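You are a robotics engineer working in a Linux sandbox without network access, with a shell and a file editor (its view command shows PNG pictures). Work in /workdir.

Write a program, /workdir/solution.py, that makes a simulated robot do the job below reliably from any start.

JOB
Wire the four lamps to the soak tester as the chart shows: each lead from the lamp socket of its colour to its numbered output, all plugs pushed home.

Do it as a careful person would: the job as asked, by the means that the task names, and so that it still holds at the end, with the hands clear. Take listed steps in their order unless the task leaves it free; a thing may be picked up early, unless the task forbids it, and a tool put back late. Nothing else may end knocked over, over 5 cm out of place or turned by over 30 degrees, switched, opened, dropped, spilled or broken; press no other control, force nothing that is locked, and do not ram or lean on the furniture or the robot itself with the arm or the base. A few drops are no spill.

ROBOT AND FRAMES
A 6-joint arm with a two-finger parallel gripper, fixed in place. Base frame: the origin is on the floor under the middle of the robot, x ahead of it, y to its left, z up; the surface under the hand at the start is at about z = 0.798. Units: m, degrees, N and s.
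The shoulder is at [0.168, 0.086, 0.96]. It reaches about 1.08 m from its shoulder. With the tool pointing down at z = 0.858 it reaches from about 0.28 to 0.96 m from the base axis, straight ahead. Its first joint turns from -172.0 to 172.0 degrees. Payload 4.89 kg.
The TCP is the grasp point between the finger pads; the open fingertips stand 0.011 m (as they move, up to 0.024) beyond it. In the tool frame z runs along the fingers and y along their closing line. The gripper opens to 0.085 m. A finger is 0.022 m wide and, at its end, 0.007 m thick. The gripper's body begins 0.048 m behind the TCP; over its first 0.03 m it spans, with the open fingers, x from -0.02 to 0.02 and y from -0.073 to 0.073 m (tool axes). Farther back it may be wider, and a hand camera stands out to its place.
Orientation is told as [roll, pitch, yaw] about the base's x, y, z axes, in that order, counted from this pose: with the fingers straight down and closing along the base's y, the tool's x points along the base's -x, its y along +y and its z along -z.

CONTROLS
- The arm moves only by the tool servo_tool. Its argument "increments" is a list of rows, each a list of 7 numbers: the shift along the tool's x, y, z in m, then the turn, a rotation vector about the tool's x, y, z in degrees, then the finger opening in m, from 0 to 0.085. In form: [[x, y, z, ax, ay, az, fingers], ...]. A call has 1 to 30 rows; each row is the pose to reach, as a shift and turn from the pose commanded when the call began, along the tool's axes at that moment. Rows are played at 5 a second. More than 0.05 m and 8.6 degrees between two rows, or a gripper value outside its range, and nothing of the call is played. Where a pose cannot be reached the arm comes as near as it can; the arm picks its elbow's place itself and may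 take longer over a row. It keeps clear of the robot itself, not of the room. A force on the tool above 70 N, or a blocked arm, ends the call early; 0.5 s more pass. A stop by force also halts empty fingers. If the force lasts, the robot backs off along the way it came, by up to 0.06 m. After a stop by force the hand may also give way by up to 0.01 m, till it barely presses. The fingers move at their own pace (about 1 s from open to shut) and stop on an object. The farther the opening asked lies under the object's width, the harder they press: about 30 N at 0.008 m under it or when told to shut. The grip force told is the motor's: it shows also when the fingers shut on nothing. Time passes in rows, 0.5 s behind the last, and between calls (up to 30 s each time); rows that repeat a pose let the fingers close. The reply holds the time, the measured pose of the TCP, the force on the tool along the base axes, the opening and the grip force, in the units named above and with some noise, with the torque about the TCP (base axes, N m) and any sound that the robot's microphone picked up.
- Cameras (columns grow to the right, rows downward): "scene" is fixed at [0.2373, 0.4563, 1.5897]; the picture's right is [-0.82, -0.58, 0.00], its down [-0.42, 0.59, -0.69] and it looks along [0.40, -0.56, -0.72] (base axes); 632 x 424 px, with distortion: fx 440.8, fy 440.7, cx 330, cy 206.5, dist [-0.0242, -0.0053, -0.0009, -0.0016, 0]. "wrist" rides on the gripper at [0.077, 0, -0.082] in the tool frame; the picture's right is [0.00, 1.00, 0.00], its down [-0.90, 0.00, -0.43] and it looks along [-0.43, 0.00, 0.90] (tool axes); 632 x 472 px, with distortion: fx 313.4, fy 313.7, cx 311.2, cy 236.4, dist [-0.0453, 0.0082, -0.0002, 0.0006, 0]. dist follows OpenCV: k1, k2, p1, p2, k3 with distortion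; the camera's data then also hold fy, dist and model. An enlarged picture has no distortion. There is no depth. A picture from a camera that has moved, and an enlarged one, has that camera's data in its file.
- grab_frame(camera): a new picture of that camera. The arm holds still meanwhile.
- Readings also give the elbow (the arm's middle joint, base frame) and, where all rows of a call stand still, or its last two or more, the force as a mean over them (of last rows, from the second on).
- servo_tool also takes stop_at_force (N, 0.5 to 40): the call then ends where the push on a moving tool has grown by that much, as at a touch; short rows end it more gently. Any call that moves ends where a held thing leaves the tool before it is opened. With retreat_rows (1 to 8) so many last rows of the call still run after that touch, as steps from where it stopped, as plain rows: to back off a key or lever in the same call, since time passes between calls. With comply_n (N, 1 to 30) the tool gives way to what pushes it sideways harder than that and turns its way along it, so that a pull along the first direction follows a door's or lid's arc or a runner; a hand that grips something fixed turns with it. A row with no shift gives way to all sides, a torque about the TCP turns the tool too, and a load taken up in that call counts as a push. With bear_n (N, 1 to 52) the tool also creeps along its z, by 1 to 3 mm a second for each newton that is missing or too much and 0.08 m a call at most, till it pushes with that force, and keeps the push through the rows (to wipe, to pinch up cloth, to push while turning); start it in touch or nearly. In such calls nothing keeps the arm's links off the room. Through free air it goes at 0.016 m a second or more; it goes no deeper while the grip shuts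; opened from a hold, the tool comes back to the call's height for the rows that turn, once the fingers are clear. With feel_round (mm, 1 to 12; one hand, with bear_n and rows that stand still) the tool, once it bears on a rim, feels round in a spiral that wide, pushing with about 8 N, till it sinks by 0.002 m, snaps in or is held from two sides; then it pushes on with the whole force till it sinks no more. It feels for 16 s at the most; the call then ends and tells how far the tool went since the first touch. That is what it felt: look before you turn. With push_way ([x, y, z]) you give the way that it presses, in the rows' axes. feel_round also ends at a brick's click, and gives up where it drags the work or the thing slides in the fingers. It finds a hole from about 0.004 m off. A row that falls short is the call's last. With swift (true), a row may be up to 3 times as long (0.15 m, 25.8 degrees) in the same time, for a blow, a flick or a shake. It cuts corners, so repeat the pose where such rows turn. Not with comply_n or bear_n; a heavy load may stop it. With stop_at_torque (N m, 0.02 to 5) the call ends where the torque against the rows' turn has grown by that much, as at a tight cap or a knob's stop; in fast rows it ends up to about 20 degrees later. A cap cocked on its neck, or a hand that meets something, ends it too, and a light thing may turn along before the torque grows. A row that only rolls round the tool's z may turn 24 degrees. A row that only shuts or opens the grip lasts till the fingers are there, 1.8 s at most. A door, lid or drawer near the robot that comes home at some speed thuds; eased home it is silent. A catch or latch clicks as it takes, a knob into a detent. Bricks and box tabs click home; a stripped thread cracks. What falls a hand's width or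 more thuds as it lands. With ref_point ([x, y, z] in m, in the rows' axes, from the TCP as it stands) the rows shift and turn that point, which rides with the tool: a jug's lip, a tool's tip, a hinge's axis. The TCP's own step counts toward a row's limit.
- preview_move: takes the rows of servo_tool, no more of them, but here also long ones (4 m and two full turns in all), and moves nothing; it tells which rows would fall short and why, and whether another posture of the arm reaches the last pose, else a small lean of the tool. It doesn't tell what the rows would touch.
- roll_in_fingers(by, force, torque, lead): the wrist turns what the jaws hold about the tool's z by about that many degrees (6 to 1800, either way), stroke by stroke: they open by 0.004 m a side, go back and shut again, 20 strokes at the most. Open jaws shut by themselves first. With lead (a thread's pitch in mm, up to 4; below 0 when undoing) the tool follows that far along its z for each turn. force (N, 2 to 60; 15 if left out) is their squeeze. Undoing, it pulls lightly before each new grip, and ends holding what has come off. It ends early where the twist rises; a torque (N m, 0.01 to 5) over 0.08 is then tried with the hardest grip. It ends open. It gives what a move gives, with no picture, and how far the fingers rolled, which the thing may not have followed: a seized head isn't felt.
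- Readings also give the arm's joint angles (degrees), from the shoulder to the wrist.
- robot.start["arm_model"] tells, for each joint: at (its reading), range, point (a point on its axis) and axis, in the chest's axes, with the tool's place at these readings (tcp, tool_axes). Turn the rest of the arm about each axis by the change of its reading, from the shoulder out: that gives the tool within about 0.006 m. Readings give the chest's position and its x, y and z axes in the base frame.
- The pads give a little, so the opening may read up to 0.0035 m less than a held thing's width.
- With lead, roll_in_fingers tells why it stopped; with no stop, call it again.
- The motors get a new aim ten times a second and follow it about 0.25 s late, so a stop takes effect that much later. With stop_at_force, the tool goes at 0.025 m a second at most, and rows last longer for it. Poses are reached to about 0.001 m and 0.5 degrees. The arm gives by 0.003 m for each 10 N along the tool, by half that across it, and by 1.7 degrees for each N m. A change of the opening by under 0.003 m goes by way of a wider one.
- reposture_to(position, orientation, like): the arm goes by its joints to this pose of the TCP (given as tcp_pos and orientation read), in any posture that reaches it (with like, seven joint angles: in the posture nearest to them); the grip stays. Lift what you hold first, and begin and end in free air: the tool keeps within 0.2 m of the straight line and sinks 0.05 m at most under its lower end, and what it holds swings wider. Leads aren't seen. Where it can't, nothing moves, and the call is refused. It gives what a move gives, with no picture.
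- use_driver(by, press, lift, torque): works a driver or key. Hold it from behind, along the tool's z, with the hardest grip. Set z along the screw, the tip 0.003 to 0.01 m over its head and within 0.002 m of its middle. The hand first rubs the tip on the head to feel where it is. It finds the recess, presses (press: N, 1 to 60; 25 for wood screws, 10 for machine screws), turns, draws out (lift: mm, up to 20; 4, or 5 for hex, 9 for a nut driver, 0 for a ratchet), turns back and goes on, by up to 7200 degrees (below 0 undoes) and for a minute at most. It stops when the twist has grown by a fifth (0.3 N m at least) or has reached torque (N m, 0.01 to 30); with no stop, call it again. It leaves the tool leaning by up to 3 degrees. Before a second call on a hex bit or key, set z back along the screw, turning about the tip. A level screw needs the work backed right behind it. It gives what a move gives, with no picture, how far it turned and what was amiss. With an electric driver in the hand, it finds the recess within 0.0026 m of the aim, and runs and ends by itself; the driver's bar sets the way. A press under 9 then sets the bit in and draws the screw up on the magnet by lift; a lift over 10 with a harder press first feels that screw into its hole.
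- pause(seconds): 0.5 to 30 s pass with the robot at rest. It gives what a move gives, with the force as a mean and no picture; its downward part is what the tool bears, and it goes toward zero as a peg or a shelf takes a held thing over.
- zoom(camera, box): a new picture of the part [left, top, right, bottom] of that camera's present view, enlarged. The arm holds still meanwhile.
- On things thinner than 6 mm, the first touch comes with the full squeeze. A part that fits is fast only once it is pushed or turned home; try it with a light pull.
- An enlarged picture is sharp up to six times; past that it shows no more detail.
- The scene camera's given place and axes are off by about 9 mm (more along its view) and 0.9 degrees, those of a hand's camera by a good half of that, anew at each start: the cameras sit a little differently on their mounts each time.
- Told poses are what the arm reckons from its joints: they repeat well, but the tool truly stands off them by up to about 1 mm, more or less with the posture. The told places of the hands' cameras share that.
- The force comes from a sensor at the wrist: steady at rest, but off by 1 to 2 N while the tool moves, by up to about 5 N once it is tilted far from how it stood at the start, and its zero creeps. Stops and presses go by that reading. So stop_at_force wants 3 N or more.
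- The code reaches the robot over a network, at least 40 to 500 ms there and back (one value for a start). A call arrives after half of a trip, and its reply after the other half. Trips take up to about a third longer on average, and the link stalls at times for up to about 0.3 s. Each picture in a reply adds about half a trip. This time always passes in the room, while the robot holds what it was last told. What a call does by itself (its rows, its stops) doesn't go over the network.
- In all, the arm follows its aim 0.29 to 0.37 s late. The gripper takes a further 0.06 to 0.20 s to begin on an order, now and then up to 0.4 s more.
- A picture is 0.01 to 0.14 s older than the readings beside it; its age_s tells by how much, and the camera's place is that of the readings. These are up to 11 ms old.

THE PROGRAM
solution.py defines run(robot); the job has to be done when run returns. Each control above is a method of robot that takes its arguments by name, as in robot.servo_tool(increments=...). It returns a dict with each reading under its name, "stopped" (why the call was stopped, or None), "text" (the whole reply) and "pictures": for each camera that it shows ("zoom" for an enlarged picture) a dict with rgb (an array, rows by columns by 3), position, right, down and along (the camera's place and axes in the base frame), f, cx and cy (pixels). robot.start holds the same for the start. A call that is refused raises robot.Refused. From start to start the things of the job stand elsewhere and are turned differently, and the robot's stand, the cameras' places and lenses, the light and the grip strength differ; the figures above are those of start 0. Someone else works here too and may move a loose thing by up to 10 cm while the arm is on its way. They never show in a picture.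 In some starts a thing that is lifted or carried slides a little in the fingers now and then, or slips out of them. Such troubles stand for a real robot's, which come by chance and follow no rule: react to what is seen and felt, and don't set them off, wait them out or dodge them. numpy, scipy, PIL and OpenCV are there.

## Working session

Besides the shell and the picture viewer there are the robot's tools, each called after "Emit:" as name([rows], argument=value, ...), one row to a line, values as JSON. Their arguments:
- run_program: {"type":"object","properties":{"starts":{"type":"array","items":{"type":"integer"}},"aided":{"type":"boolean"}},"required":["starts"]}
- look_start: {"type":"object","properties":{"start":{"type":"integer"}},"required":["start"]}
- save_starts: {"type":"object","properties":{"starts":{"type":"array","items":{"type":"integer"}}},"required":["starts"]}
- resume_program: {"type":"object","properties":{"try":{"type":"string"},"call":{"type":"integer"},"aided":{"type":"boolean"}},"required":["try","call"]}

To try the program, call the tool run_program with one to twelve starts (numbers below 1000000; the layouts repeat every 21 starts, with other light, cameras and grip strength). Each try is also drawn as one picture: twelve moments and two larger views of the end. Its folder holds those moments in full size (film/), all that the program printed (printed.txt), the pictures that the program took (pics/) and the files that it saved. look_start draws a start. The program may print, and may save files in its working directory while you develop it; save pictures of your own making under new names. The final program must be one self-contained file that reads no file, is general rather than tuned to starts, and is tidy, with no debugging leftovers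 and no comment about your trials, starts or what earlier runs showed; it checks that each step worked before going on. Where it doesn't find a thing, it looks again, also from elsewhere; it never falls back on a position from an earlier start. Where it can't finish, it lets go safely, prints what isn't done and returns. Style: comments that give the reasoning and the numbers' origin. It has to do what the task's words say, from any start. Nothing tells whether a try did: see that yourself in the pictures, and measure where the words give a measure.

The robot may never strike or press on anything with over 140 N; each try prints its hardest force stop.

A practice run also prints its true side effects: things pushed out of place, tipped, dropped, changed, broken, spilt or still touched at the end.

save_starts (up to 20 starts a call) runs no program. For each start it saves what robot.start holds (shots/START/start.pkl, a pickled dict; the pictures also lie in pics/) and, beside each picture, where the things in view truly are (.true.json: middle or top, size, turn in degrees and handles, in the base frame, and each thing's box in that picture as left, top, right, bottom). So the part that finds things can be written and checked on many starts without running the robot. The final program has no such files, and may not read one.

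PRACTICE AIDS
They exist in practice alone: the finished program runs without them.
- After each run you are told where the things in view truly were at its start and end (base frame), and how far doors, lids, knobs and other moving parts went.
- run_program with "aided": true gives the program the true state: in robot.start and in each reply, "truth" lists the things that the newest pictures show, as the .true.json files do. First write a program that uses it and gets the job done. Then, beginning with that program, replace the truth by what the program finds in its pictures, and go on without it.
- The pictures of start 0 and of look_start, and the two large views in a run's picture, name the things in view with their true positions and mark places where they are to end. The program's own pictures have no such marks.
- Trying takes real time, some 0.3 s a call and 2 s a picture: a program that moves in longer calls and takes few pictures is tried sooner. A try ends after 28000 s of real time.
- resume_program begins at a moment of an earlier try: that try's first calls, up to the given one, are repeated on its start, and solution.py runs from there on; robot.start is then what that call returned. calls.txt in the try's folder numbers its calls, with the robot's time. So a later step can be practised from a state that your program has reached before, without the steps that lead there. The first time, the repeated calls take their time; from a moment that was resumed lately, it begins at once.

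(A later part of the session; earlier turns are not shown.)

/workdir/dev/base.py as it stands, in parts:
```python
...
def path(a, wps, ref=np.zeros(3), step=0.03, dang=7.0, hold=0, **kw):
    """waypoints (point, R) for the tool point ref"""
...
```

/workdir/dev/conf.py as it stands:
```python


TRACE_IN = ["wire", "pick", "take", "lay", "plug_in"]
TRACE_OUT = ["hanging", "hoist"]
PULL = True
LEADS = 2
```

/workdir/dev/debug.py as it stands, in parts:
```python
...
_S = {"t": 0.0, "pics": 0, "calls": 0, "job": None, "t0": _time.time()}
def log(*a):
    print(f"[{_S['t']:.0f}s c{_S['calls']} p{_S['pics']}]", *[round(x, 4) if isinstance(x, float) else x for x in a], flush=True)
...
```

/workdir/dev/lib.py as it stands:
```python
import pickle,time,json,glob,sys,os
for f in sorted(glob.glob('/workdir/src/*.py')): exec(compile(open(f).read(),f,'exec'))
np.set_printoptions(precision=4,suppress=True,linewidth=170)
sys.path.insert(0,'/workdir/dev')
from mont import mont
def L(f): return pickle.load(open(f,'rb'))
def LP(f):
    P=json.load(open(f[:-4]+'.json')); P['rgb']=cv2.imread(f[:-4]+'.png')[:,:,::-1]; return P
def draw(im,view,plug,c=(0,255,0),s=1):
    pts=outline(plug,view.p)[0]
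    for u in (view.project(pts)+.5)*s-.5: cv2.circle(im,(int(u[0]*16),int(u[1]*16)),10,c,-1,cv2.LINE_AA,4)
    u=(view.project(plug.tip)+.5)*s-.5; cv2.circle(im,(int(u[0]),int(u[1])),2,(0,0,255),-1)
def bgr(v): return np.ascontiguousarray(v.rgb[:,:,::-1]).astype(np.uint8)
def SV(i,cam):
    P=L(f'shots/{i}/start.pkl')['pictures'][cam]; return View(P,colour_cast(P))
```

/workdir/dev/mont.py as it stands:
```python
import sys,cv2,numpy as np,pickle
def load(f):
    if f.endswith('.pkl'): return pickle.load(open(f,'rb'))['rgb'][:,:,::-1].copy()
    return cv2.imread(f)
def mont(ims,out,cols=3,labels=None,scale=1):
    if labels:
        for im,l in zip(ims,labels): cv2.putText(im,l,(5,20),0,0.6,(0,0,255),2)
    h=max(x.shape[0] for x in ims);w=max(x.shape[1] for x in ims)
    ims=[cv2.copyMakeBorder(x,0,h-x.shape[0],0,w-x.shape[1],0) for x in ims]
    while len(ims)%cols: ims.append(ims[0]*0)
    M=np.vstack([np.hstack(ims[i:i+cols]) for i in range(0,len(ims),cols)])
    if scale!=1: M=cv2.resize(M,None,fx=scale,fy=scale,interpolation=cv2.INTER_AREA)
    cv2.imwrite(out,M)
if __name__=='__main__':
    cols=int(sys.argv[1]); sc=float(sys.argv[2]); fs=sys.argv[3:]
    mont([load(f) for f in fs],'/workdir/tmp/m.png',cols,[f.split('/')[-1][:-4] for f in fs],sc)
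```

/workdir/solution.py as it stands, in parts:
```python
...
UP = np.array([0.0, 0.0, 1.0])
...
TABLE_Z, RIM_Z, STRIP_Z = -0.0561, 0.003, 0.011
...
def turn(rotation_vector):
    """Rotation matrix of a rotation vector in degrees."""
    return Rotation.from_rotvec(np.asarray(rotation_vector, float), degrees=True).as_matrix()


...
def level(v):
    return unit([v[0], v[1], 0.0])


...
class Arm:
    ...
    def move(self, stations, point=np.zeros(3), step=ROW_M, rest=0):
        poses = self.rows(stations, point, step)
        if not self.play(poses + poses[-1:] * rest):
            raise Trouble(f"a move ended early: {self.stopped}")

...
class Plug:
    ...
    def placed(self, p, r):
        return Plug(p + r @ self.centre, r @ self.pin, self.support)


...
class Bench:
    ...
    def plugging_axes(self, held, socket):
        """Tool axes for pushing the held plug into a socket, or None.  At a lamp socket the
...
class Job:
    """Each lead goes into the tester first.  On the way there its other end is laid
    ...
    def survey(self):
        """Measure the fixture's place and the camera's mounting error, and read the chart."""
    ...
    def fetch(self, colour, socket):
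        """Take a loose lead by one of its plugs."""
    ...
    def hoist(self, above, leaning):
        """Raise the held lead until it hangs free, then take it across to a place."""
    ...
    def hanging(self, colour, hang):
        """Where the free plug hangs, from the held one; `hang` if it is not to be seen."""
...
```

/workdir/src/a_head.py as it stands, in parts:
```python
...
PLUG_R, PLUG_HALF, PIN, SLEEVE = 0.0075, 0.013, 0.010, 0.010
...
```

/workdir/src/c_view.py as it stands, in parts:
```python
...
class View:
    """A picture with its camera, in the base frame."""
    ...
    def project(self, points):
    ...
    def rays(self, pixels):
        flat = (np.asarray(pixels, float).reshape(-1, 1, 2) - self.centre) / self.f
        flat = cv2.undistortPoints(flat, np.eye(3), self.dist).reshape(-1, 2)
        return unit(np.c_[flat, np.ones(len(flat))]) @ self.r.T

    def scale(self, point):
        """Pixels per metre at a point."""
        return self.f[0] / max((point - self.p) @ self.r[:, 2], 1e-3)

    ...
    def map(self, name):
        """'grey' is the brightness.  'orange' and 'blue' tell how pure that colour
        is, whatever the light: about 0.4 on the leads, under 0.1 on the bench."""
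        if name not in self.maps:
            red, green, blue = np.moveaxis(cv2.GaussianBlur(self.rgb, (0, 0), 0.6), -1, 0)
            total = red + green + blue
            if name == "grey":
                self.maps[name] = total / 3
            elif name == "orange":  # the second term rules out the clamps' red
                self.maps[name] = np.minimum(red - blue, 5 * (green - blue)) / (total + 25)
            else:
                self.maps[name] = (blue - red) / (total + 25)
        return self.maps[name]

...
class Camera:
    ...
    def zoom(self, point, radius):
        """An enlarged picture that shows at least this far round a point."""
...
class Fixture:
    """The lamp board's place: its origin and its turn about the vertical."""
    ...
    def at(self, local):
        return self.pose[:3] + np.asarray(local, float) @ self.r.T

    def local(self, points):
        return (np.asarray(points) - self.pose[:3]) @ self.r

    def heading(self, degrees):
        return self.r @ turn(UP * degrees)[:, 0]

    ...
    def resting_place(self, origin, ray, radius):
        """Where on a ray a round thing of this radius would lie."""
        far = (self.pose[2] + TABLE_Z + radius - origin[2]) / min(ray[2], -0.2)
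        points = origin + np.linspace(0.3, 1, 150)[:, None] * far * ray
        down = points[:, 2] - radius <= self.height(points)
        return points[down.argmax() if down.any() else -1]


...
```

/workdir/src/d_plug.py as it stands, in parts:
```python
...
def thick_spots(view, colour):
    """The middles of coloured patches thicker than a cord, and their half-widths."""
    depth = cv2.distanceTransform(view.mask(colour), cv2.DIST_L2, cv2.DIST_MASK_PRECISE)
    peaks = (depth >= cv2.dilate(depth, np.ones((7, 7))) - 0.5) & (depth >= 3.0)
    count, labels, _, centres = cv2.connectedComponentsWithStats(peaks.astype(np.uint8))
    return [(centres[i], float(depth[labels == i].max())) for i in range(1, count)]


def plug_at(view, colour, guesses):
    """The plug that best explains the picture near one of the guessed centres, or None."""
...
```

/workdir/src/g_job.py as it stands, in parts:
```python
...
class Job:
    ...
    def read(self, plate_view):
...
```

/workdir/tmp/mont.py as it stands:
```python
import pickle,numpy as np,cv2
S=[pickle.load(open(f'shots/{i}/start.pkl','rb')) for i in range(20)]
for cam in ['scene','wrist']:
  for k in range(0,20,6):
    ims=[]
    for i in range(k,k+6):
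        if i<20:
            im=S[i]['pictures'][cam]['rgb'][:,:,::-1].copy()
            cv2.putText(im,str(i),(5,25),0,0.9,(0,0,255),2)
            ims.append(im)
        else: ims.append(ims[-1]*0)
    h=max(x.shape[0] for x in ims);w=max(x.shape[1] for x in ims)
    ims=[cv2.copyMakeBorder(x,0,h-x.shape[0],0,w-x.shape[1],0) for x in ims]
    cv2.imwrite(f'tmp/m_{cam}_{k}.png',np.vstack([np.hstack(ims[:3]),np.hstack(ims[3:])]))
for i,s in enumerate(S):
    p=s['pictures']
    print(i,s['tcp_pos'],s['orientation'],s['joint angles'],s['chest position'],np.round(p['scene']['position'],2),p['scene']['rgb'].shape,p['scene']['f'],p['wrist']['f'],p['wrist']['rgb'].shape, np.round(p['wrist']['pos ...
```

View /workdir/tmp/m.png

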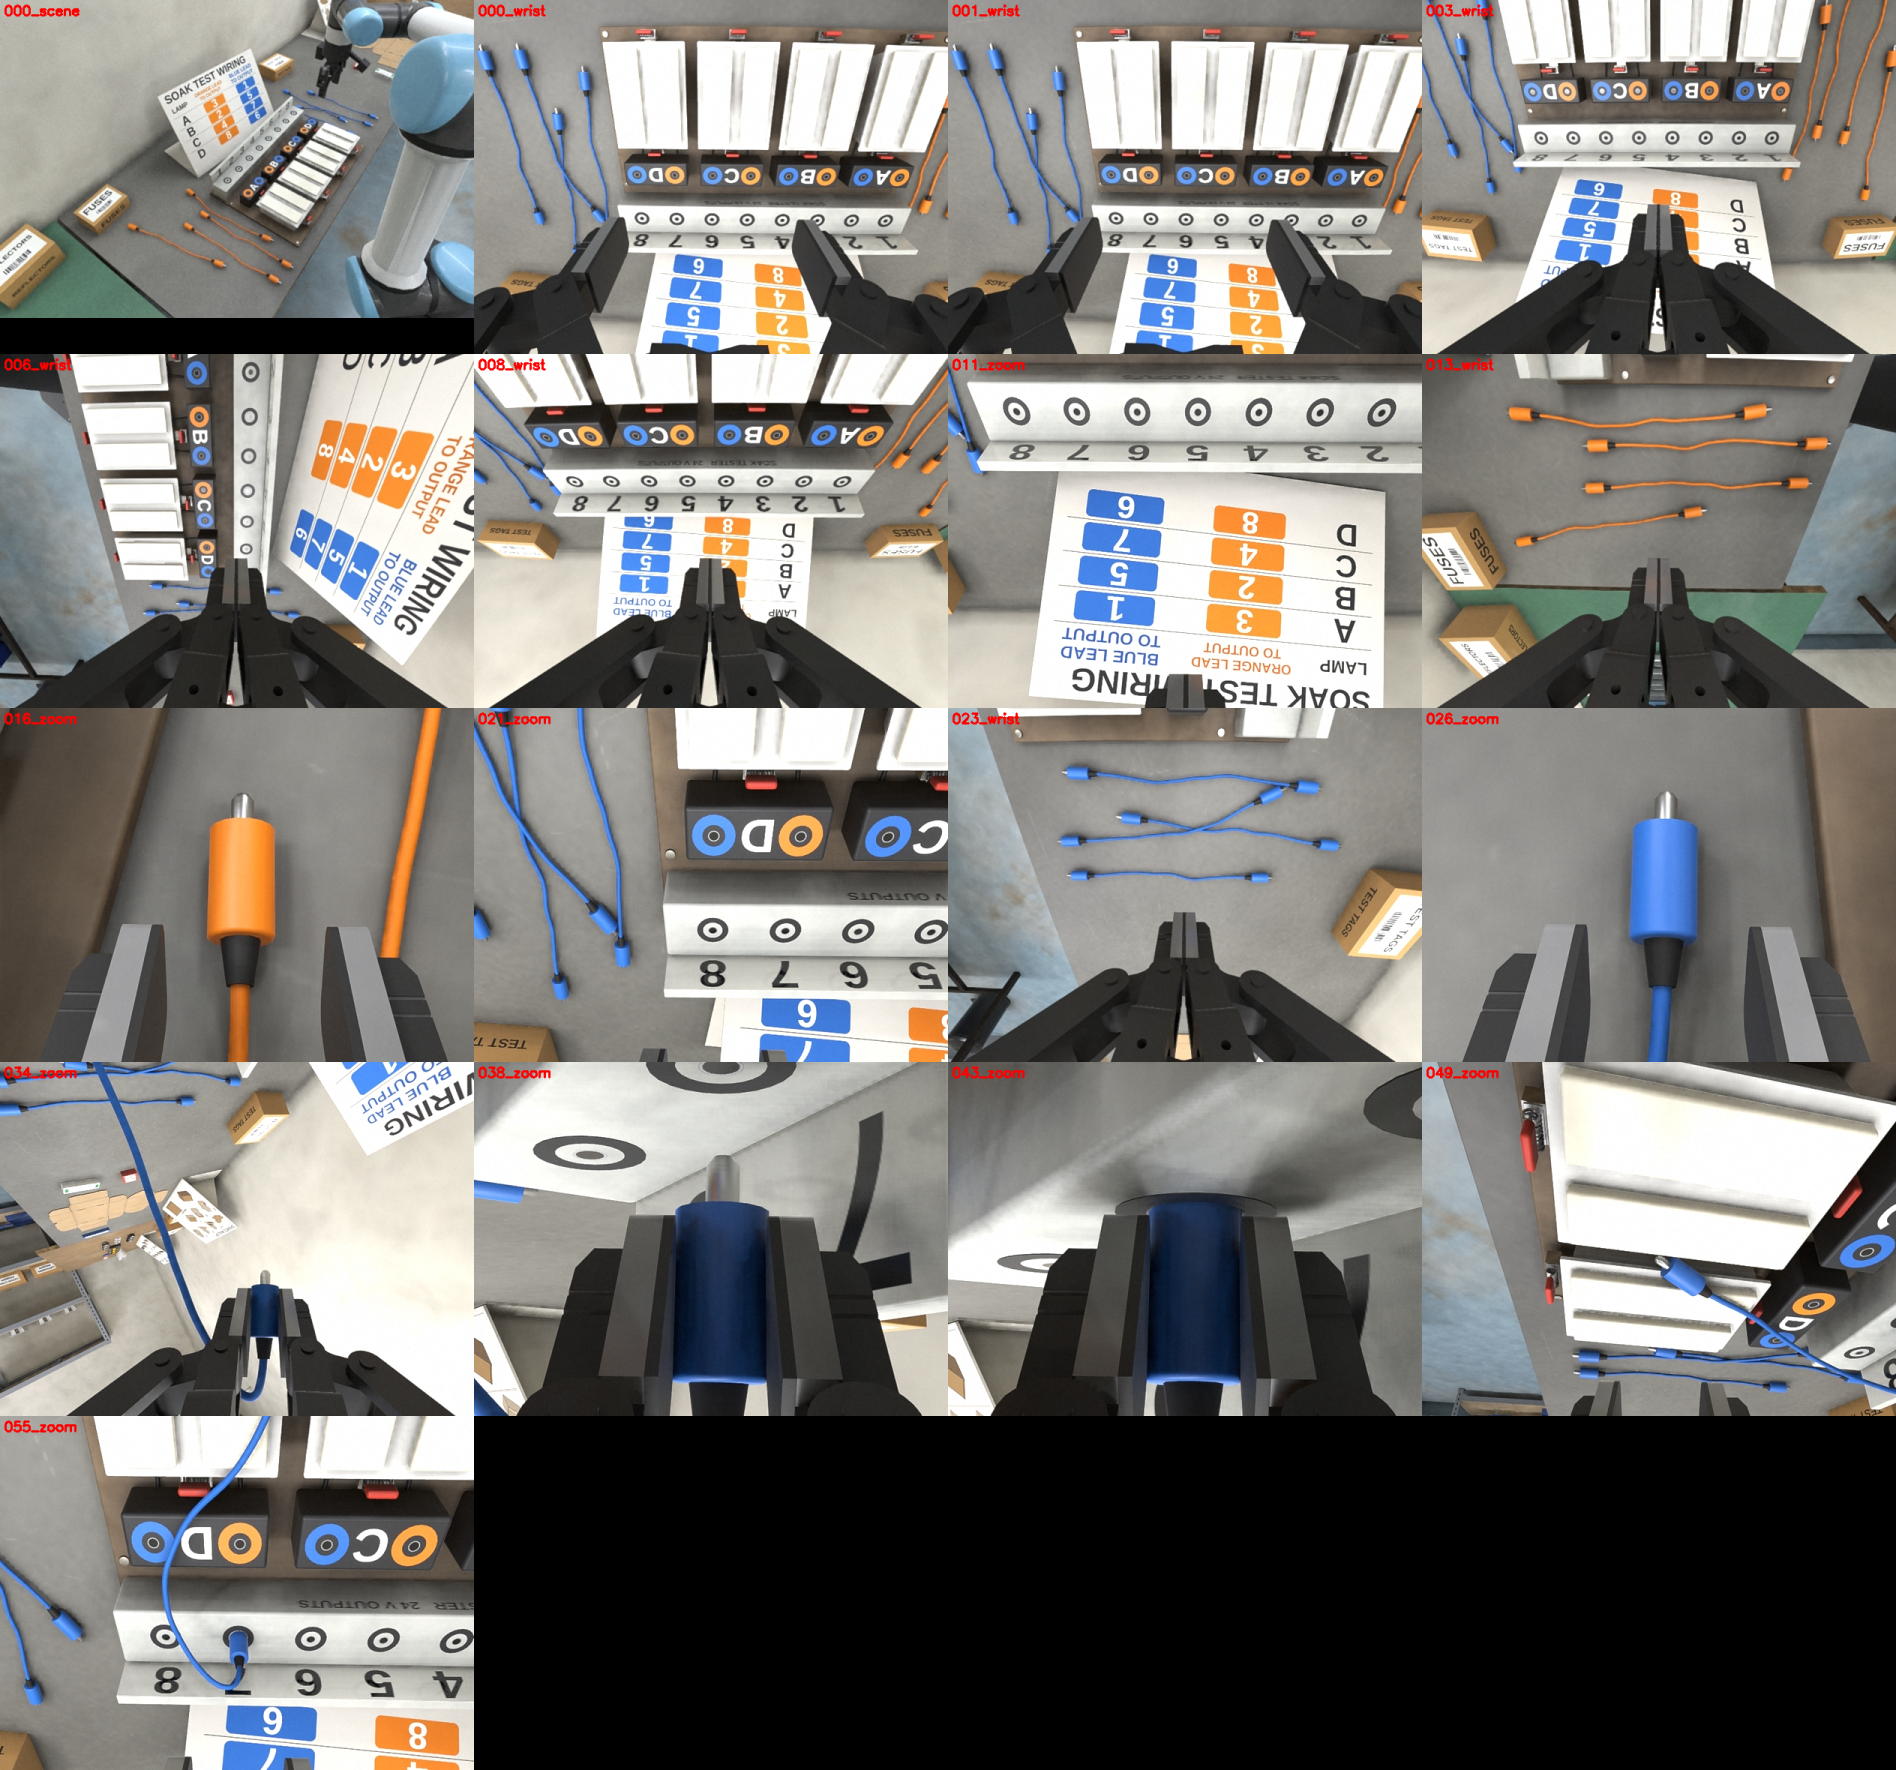

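```bash
cd /workdir && cat >> dev/lib.py <<'EOF'
import re
class Run:
    def __init__(s,d):
        s.d='/workdir/runs/'+d if not d.startswith('/') else d
        l=[x for x in open(s.d+'/printed.txt') if ' CAL ' in x][-1]
        a=[np.array(eval(x)) for x in re.findall(r'\[[^\[\]]*,[^\[\]]*\]',l)]
        s.fx=Fixture(a[0]); s.me=a[1]; s.cast=a[2]
        s.files=sorted(glob.glob(s.d+'/pics/*.png'),key=lambda f:(int(os.path.basename(f).split('_')[0]),f))[2:]
    def p(s,n):
        "n-th picture the program took (1-based, as in the log)"
        return View(LP(s.files[n-1]),s.cast,s.me)
EOF
cat > tmp/t6.py <<'EOF'
exec(open('dev/lib.py').read())
R=Run('009_start0'); v=R.p(7); fx=R.fx
print(thick_spots(v,'orange'))
for pixel,hw in thick_spots(v,'orange'):
    ray=v.rays(pixel)[0]; rest=fx.resting_place(v.p,ray,PLUG_R); print(fx.local(rest),hw/(PLUG_R*v.scale(rest)))
    if hw>20: print(plug_at(v,'orange',np.array([rest])))
print(v.rgb[230,270:380:4].astype(int).T); print(v.map('orange')[230,270:380:4])
for n in (12,13):
    v=R.p(n); print(v.rgb[300,255:385:3].astype(int).T); print(v.map('blue')[300,255:385:3])
R3=Run('009_start3')
mont([bgr(x) for x in (R.p(12),R.p(13),R3.p(9),R3.p(10),R3.p(17),R3.p(18),R3.p(11),R3.p(12),R3.p(19))],'tmp/m.png',3)
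EOF
python3 tmp/t6.py
```

```text
[(array([567.8312,  52.525 ]), 11.401754379272461), (array([558., 108.]), 11.704699516296387), (array([556.4667, 116.4   ]), 11.401754379272461), (array([555., 125.]), 11.704699516296387), (array([554., 131.]), 11.704699516296387), (array([553. , 136.5]), 11.704699516296387), (array([552. , 141.5]), 11.704699516296387), (array([551., 147.]), 11.704699516296387), (array([549.75, 152.25]), 11.401754379272461), (array([311.5, 157. ]), 9.0), (array([549., 157.]), 11.704699516296387), (array([548. , 161.5]), 11.704699516296387), (array([295.5, 165.5]), 15.033296585083008), (array([546.5, 168.5]), 11.704699516296387), (array([295., 171.]), 16.0), (array([339.4901, 212.7351]), 26.305892944335938), (array([544.5, 177.5]), 11.704699516296387), (array([294., 180.]), 15.0), (array([543., 184.]), 11.704699516296387), (array([293.5, 193. ]), 14.142135620117188), (array([542. , 188.5]), 11.704699516296387), (array([541., 193.]), 11.704699516296387), (array([540., 198.]), 12.0), (array([293., 203.]), 14.560219764709473), (array([539. , 202.5]), 12.0), (array([292.5, 215.5]), 14.142135620117188), (array([538., 207.]), 12.0), (array([537., 212.]), 12.0), (array([536. , 217.5]), 12.0), (array([534.5, 225.5]), 12.0), (array([292., 233.]), 15.0), (array([526.1212, 279.8182]), 12.369317054748535), (array([291.5, 243.5]), 14.03566837310791), (array([291.087 , 269.6739]), 15.524174690246582), (array([339., 265.]), 27.0), (array([309.5, 297. ]), 6.0), (array([318.2308, 427.049 ]), 13.0)]
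[-0.1624  0.3212 -0.0486] 0.2802222585847231
[-0.1506  0.3207 -0.0486] 0.2805888705655917
[-0.1488  0.3206 -0.0486] 0.27231192119136766
[-0.1471  0.3205 -0.0486] 0.27848879308057933
[-0.1459  0.3205 -0.0486] 0.27775505209189927
[-0.1447  0.3204 -0.0486] 0.2770858768595175
[-0.1437  0.3203 -0.0486] 0.27648036275855215
[-0.1426  0.3203 -0.0486] 0.2758173081356929
[-0.1416  0.3202 -0.0486] 0.26806496687318704
[-0.1321  0.2792 -0.0486] 0.2112308915197254
[-0.1406  0.3202 -0.0486] 0.2746199359837397
[-0.1397  0.3201 -0.0486] 0.2740845415546855
[-0.13    0.2768 -0.0486] 0.3515423176761341
[-0.1383  0.32   -0.0486] 0.27325582168387946
[-0.1289  0.277  -0.0486] 0.3732593944441784
[-0.1228  0.2861 -0.0486] 0.6027797457496777
<__main__.Plug object at 0x7f7c19082030>
[-0.1366  0.3198 -0.0486] 0.27219768665096783
[-0.1272  0.2771 -0.0486] 0.34857614756211885
[-0.1353  0.3197 -0.0486] 0.27143858099154117
[-0.1248  0.2776 -0.0486] 0.3268130258134284
[-0.1344  0.3196 -0.0486] 0.27091550753048144
[-0.1335  0.3196 -0.0486] 0.27039444616076763
[-0.1326  0.3195 -0.0486] 0.27662508749733167
[-0.123   0.2779 -0.0486] 0.3350413378340801
[-0.1317  0.3194 -0.0486] 0.276095196327772
[-0.1207  0.2783 -0.0486] 0.32369731119569556
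[-0.1308  0.3194 -0.0486] 0.27556733135058253
[-0.1299  0.3193 -0.0486] 0.27498313559998117
[-0.1288  0.3192 -0.0486] 0.27434333741836586
[-0.1273  0.3192 -0.0486] 0.27341803539565046
[-0.1176  0.2789 -0.0486] 0.34080562826904703
[-0.1174  0.3189 -0.0486] 0.27552259758567554
[-0.1157  0.2792 -0.0486] 0.3174935261060384
[-0.1112  0.2801 -0.0486] 0.3473567700515215
[-0.1136  0.2878 -0.0486] 0.6052644176352909
<__main__.Plug object at 0x7f7c32d45e50>
[-0.1072  0.2841 -0.0486] 0.13274534751602765
[-0.0867  0.2898 -0.0486] 0.2730654190866651
[[ 89  81 172 210 227 241 247 250 250 250 250 250 250 250 250 250 250 250 248 250 248 240 231 214 149  88  91  93]
 [ 88  80 113 114 126 134 144 162 173 182 186 180 177 174 173 167 164 157 152 148 139 130 125 116 104  86  89  92]
 [ 88  80  75  36  41  47  53  75  95 112 120 111 101  93  92  84  73  62  50  46  40  33  37  40  76  86  90  91]]
[-0.001   0.0071  0.2574  0.4449  0.4472  0.4327  0.4097  0.3384  0.2847  0.2417  0.2247  0.244   0.2675  0.2872  0.2928  0.315   0.3415  0.3781  0.4151  0.4366  0.4579
  0.4769  0.4648  0.441   0.2052  0.0033 -0.0156  0.0048]
[[36 50 42 40 32  2  1  3  4  2  5  9  7  8 14 19 19 17 20 23 26 31 31 28 31 28 31 31 29 26 20 18 17 13 14  9  8  8  4  4  5  3  1  1]
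 [37 52 46 44 37  7  9 13 15 14 20 26 25 24 29 36 36 34 37 39 44 49 49 46 49 48 47 49 47 45 40 36 35 31 32 29 27 27 21 21 19 12 11  8]
 [37 59 57 57 51 18 23 34 35 33 41 50 51 48 57 65 67 63 65 71 80 86 86 83 86 84 82 84 81 81 76 68 63 61 62 59 56 54 49 47 41 32 28 26]]
[0.0089 0.0518 0.0861 0.1081 0.1363 0.2977 0.3583 0.3844 0.3809 0.395  0.3853 0.3655 0.3899 0.3659 0.3314 0.3112 0.3189 0.3201 0.3056 0.3028 0.2987 0.2872 0.285  0.294
 0.2849 0.2943 0.2763 0.2856 0.2887 0.3088 0.3395 0.3317 0.3288 0.3541 0.3598 0.4052 0.4093 0.4016 0.4373 0.4247 0.388  0.3871 0.3955 0.3877]
[[36 51 43 36 38  0  2  4  4  6  7  7  8  8  9 12 14 14 17 20 22 23 24 25 24 25 27 26 25 26 20 16 20 15 13  9  9  7  8  5  4  5  0  5]
 [35 55 48 42 44  4  8 17 19 23 26 26 26 24 28 30 32 31 36 37 40 40 39 40 39 40 40 39 38 40 34 30 35 32 28 28 28 26 27 24 23 20 12 12]
 [35 65 62 58 60 13 23 38 46 50 53 54 52 54 57 59 63 61 65 68 69 69 70 69 70 68 69 66 67 68 63 59 63 62 59 57 57 56 56 53 51 43 31 29]]
[-0.0032  0.0741  0.1083  0.1373  0.1414  0.2789  0.3364  0.3858  0.4244  0.4081  0.4051  0.4007  0.388   0.3975  0.3821  0.3651  0.3567  0.3516  0.3354  0.318   0.3081
  0.2906  0.2842  0.2765  0.2826  0.2678  0.2544  0.2536  0.2703  0.2677  0.2997  0.3136  0.3079  0.3363  0.3508  0.3929  0.3927  0.4126  0.4019  0.4245  0.4337  0.4003
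  0.4365  0.3392]
```

View /workdir/tmp/m.png

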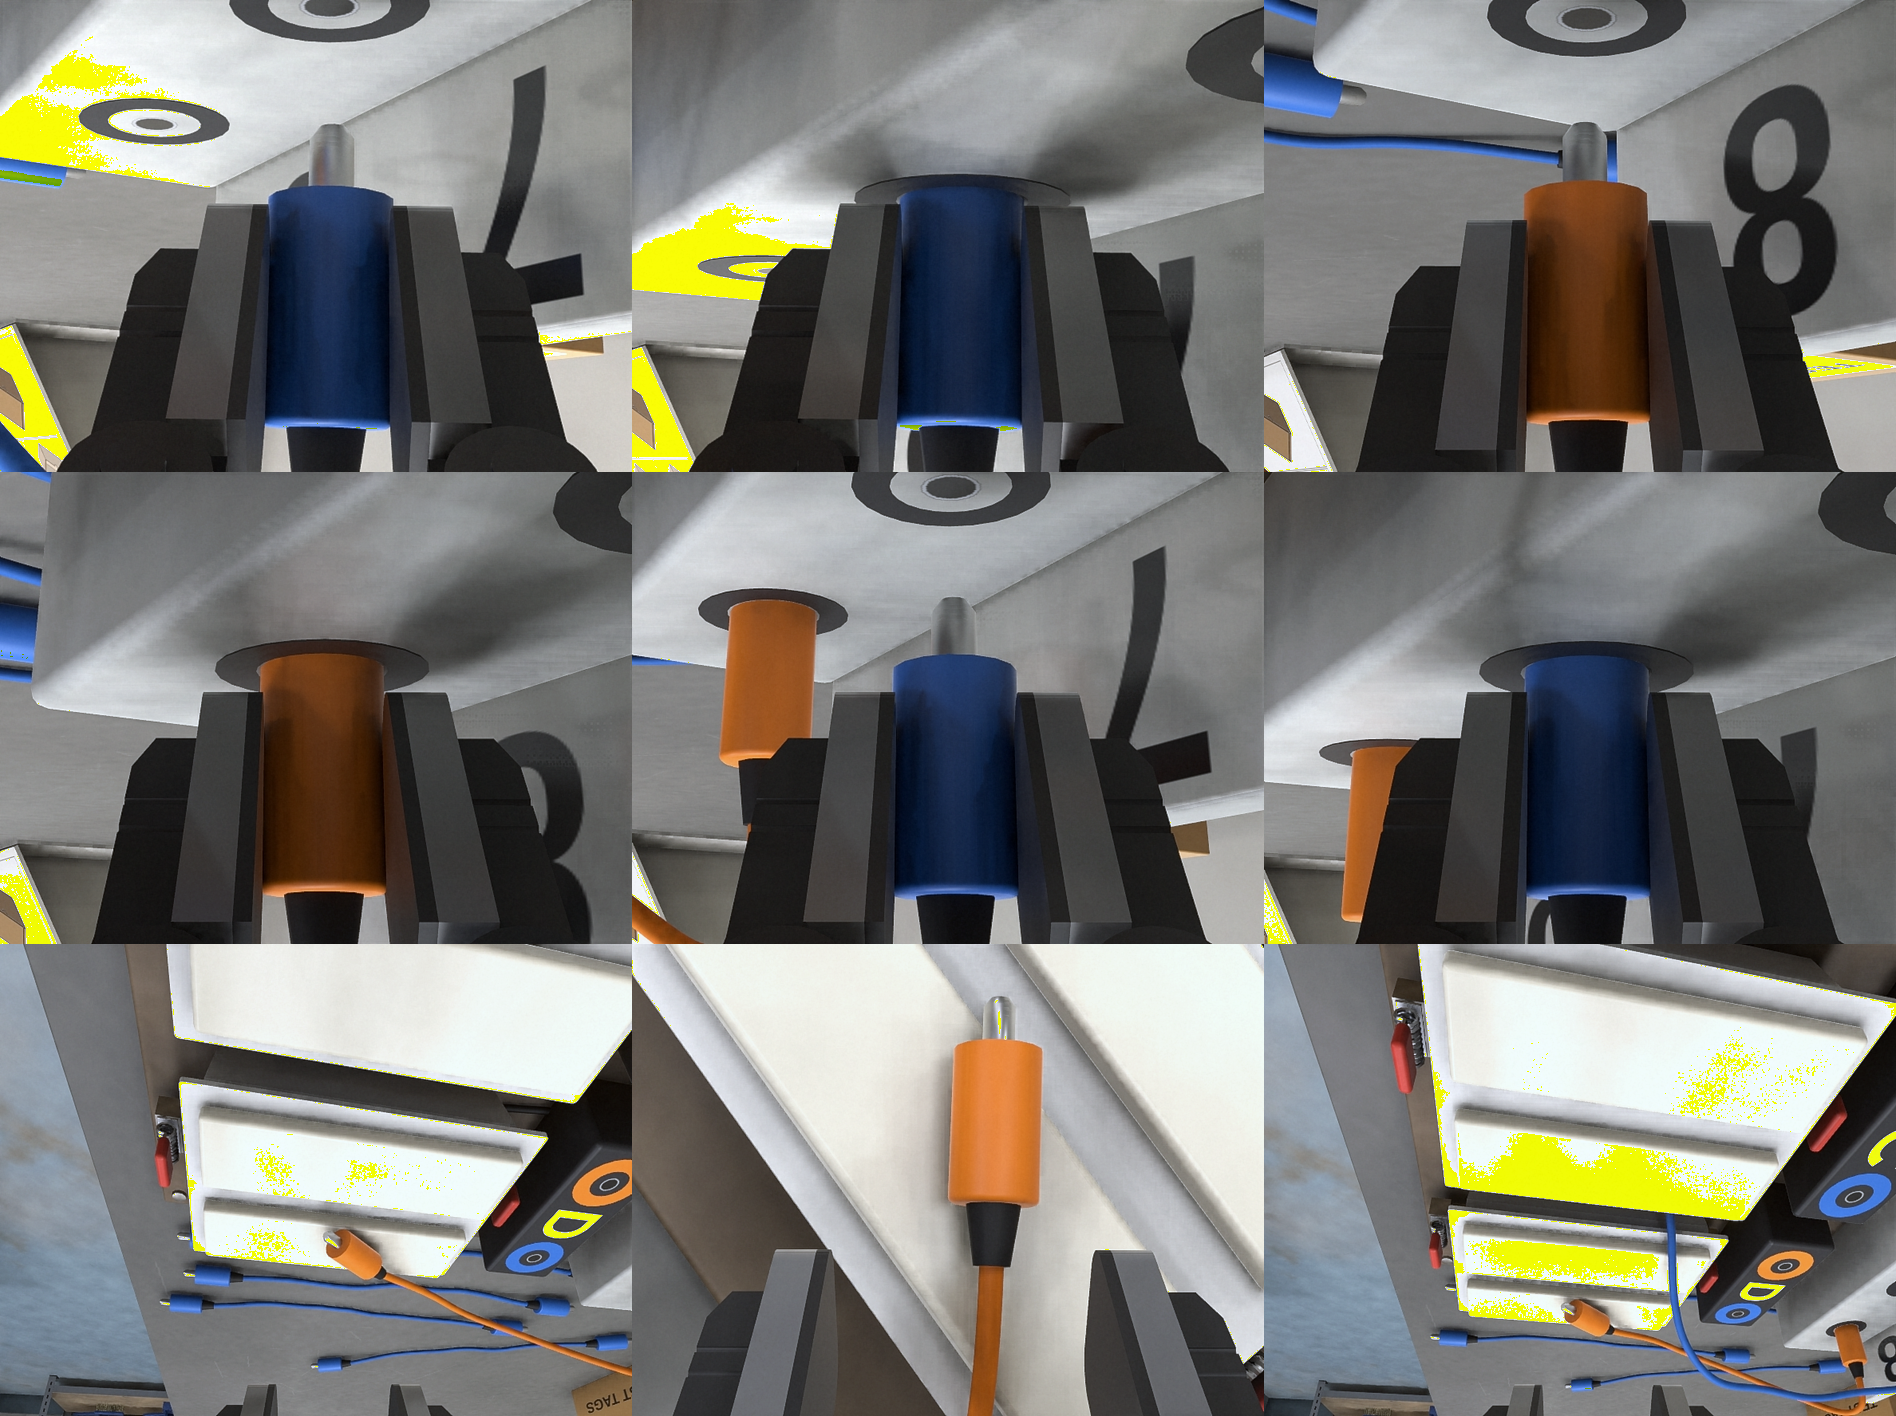

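```bash
cd /workdir && python3 - <<'EOF'
s=open('src/c_view.py').read()
s=s.replace('''            total = red + green + blue
            if name == "grey":
                self.maps[name] = total / 3
''','''            light = np.minimum(red + green + blue + 25, 450)  # capped, for whitish highlights
            if name == "grey":
                self.maps[name] = (red + green + blue) / 3
''').replace("/ (total + 25)","/ light")
open('src/c_view.py','w').write(s)
s=open('dev/lib.py').read()
s=s.replace("np.ascontiguousarray(v.rgb[:,:,::-1])","np.ascontiguousarray(np.clip(v.rgb[:,:,::-1],0,255))")
open('dev/lib.py','w').write(s)
EOF
cat > dev/e7.py <<'EOF'


def run(robot):
    job = Job(robot); _S["job"] = job
    job.survey(); arm, fx, bench = job.arm, job.fixture, job.bench
    S = View(robot.start["pictures"]["scene"])
    def snap(X, half, name):
        u, v = S.project(X); hv = half * 424 / 632; u = np.clip(u, half, 632 - half); v = np.clip(v, hv, 424 - hv)
        r = robot.zoom(camera="scene", box=[int(x) for x in (u - half, v - hv, u + half, v + hv)])
        held = job.held.placed(arm.p, arm.r).centre
        free = [t for t in r["truth"] if "plug" in t["name"] and t["centre"][2] > 0.76 and np.linalg.norm(t["centre"] - held) > 0.02]
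        log(name, "held", fx.local(held), [(fx.local(t["centre"]), (t["yaw"] - 90 - fx.pose[3]) % 180 + 90 * 0, t["tilt"]) for t in free])
        return (np.array(free[0]["centre"]) - held) if free else None
    T = 11; mouth = fx.sockets[T]
    job.fetch("orange", T)
    c = job.held.centre
    final = bench.plugging_axes(job.held, T); h = level(final[:, 2]); log("h", h @ fx.r)
    def lean_to(d, deg): return turn(np.cross(UP, d) * deg) @ final
    for name, d, deg, x, y, over, far in [("B straight", h, 42, -0.125, 0.035, 0, 0.09), ("B S", h, 42, -0.09, -0.085, 75, 0.09),
                                     ("B C", h, 42, -0.095, 0.085, -70, 0.11), ("A", -fx.x, 35, -0.125, 0.035, 0, 0.09),
                                     ("B straight", h, 42, -0.135, 0.035, 10, 0.12), ("B S", h, 42, -0.09, -0.085, 50, 0.09)]:
        log("=====", name, x, y, over)
        target = fx.at([x, y, STRIP_Z + PLUG_R]); R = lean_to(d, deg)
        hang = 0.045 * d - 0.216 * UP
        above = np.r_[(target - hang)[:2], fx.pose[2] + 0.30]
        job.hoist(above, lambda t: R)
        got = snap(above - 0.14 * UP, 100, "hang"); hang = hang if got is None else got
        log("true hang", hang @ fx.r)
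        if name[0] == "B": job.hanging("orange", 0.045 * d - 0.216 * UP)
        down = target + 0.0155 * UP - hang; onward = fx.heading(over)
        mid = target + far * onward + 0.19 * UP + 0.5 * (down - target) * [1, 1, 0]
        arm.move([(np.r_[down[:2], above[2]], R, 0.008), (down, R), (mid, R)], c, step=0.02, rest=2)
        snap(target + 0.08 * UP + 0.06 * fx.x, 100, "tipped")
        arm.move([(mouth + 0.12 * UP - 0.02 * fx.x, lean_to(d, deg / 2)), (mouth + 0.06 * UP, final), (mouth + 0.026 * UP, final)], c, step=0.02, rest=2)
        snap(target + 0.03 * UP + 0.09 * fx.x, 85, "final")
        log("target", fx.local(target))
        arm.move([(mouth + 0.12 * UP - 0.03 * fx.x, final)], c, step=0.03)
EOF
cat src/*.py dev/conf.py dev/e7.py dev/debug.py > solution.py
```

```text
(no output)
```

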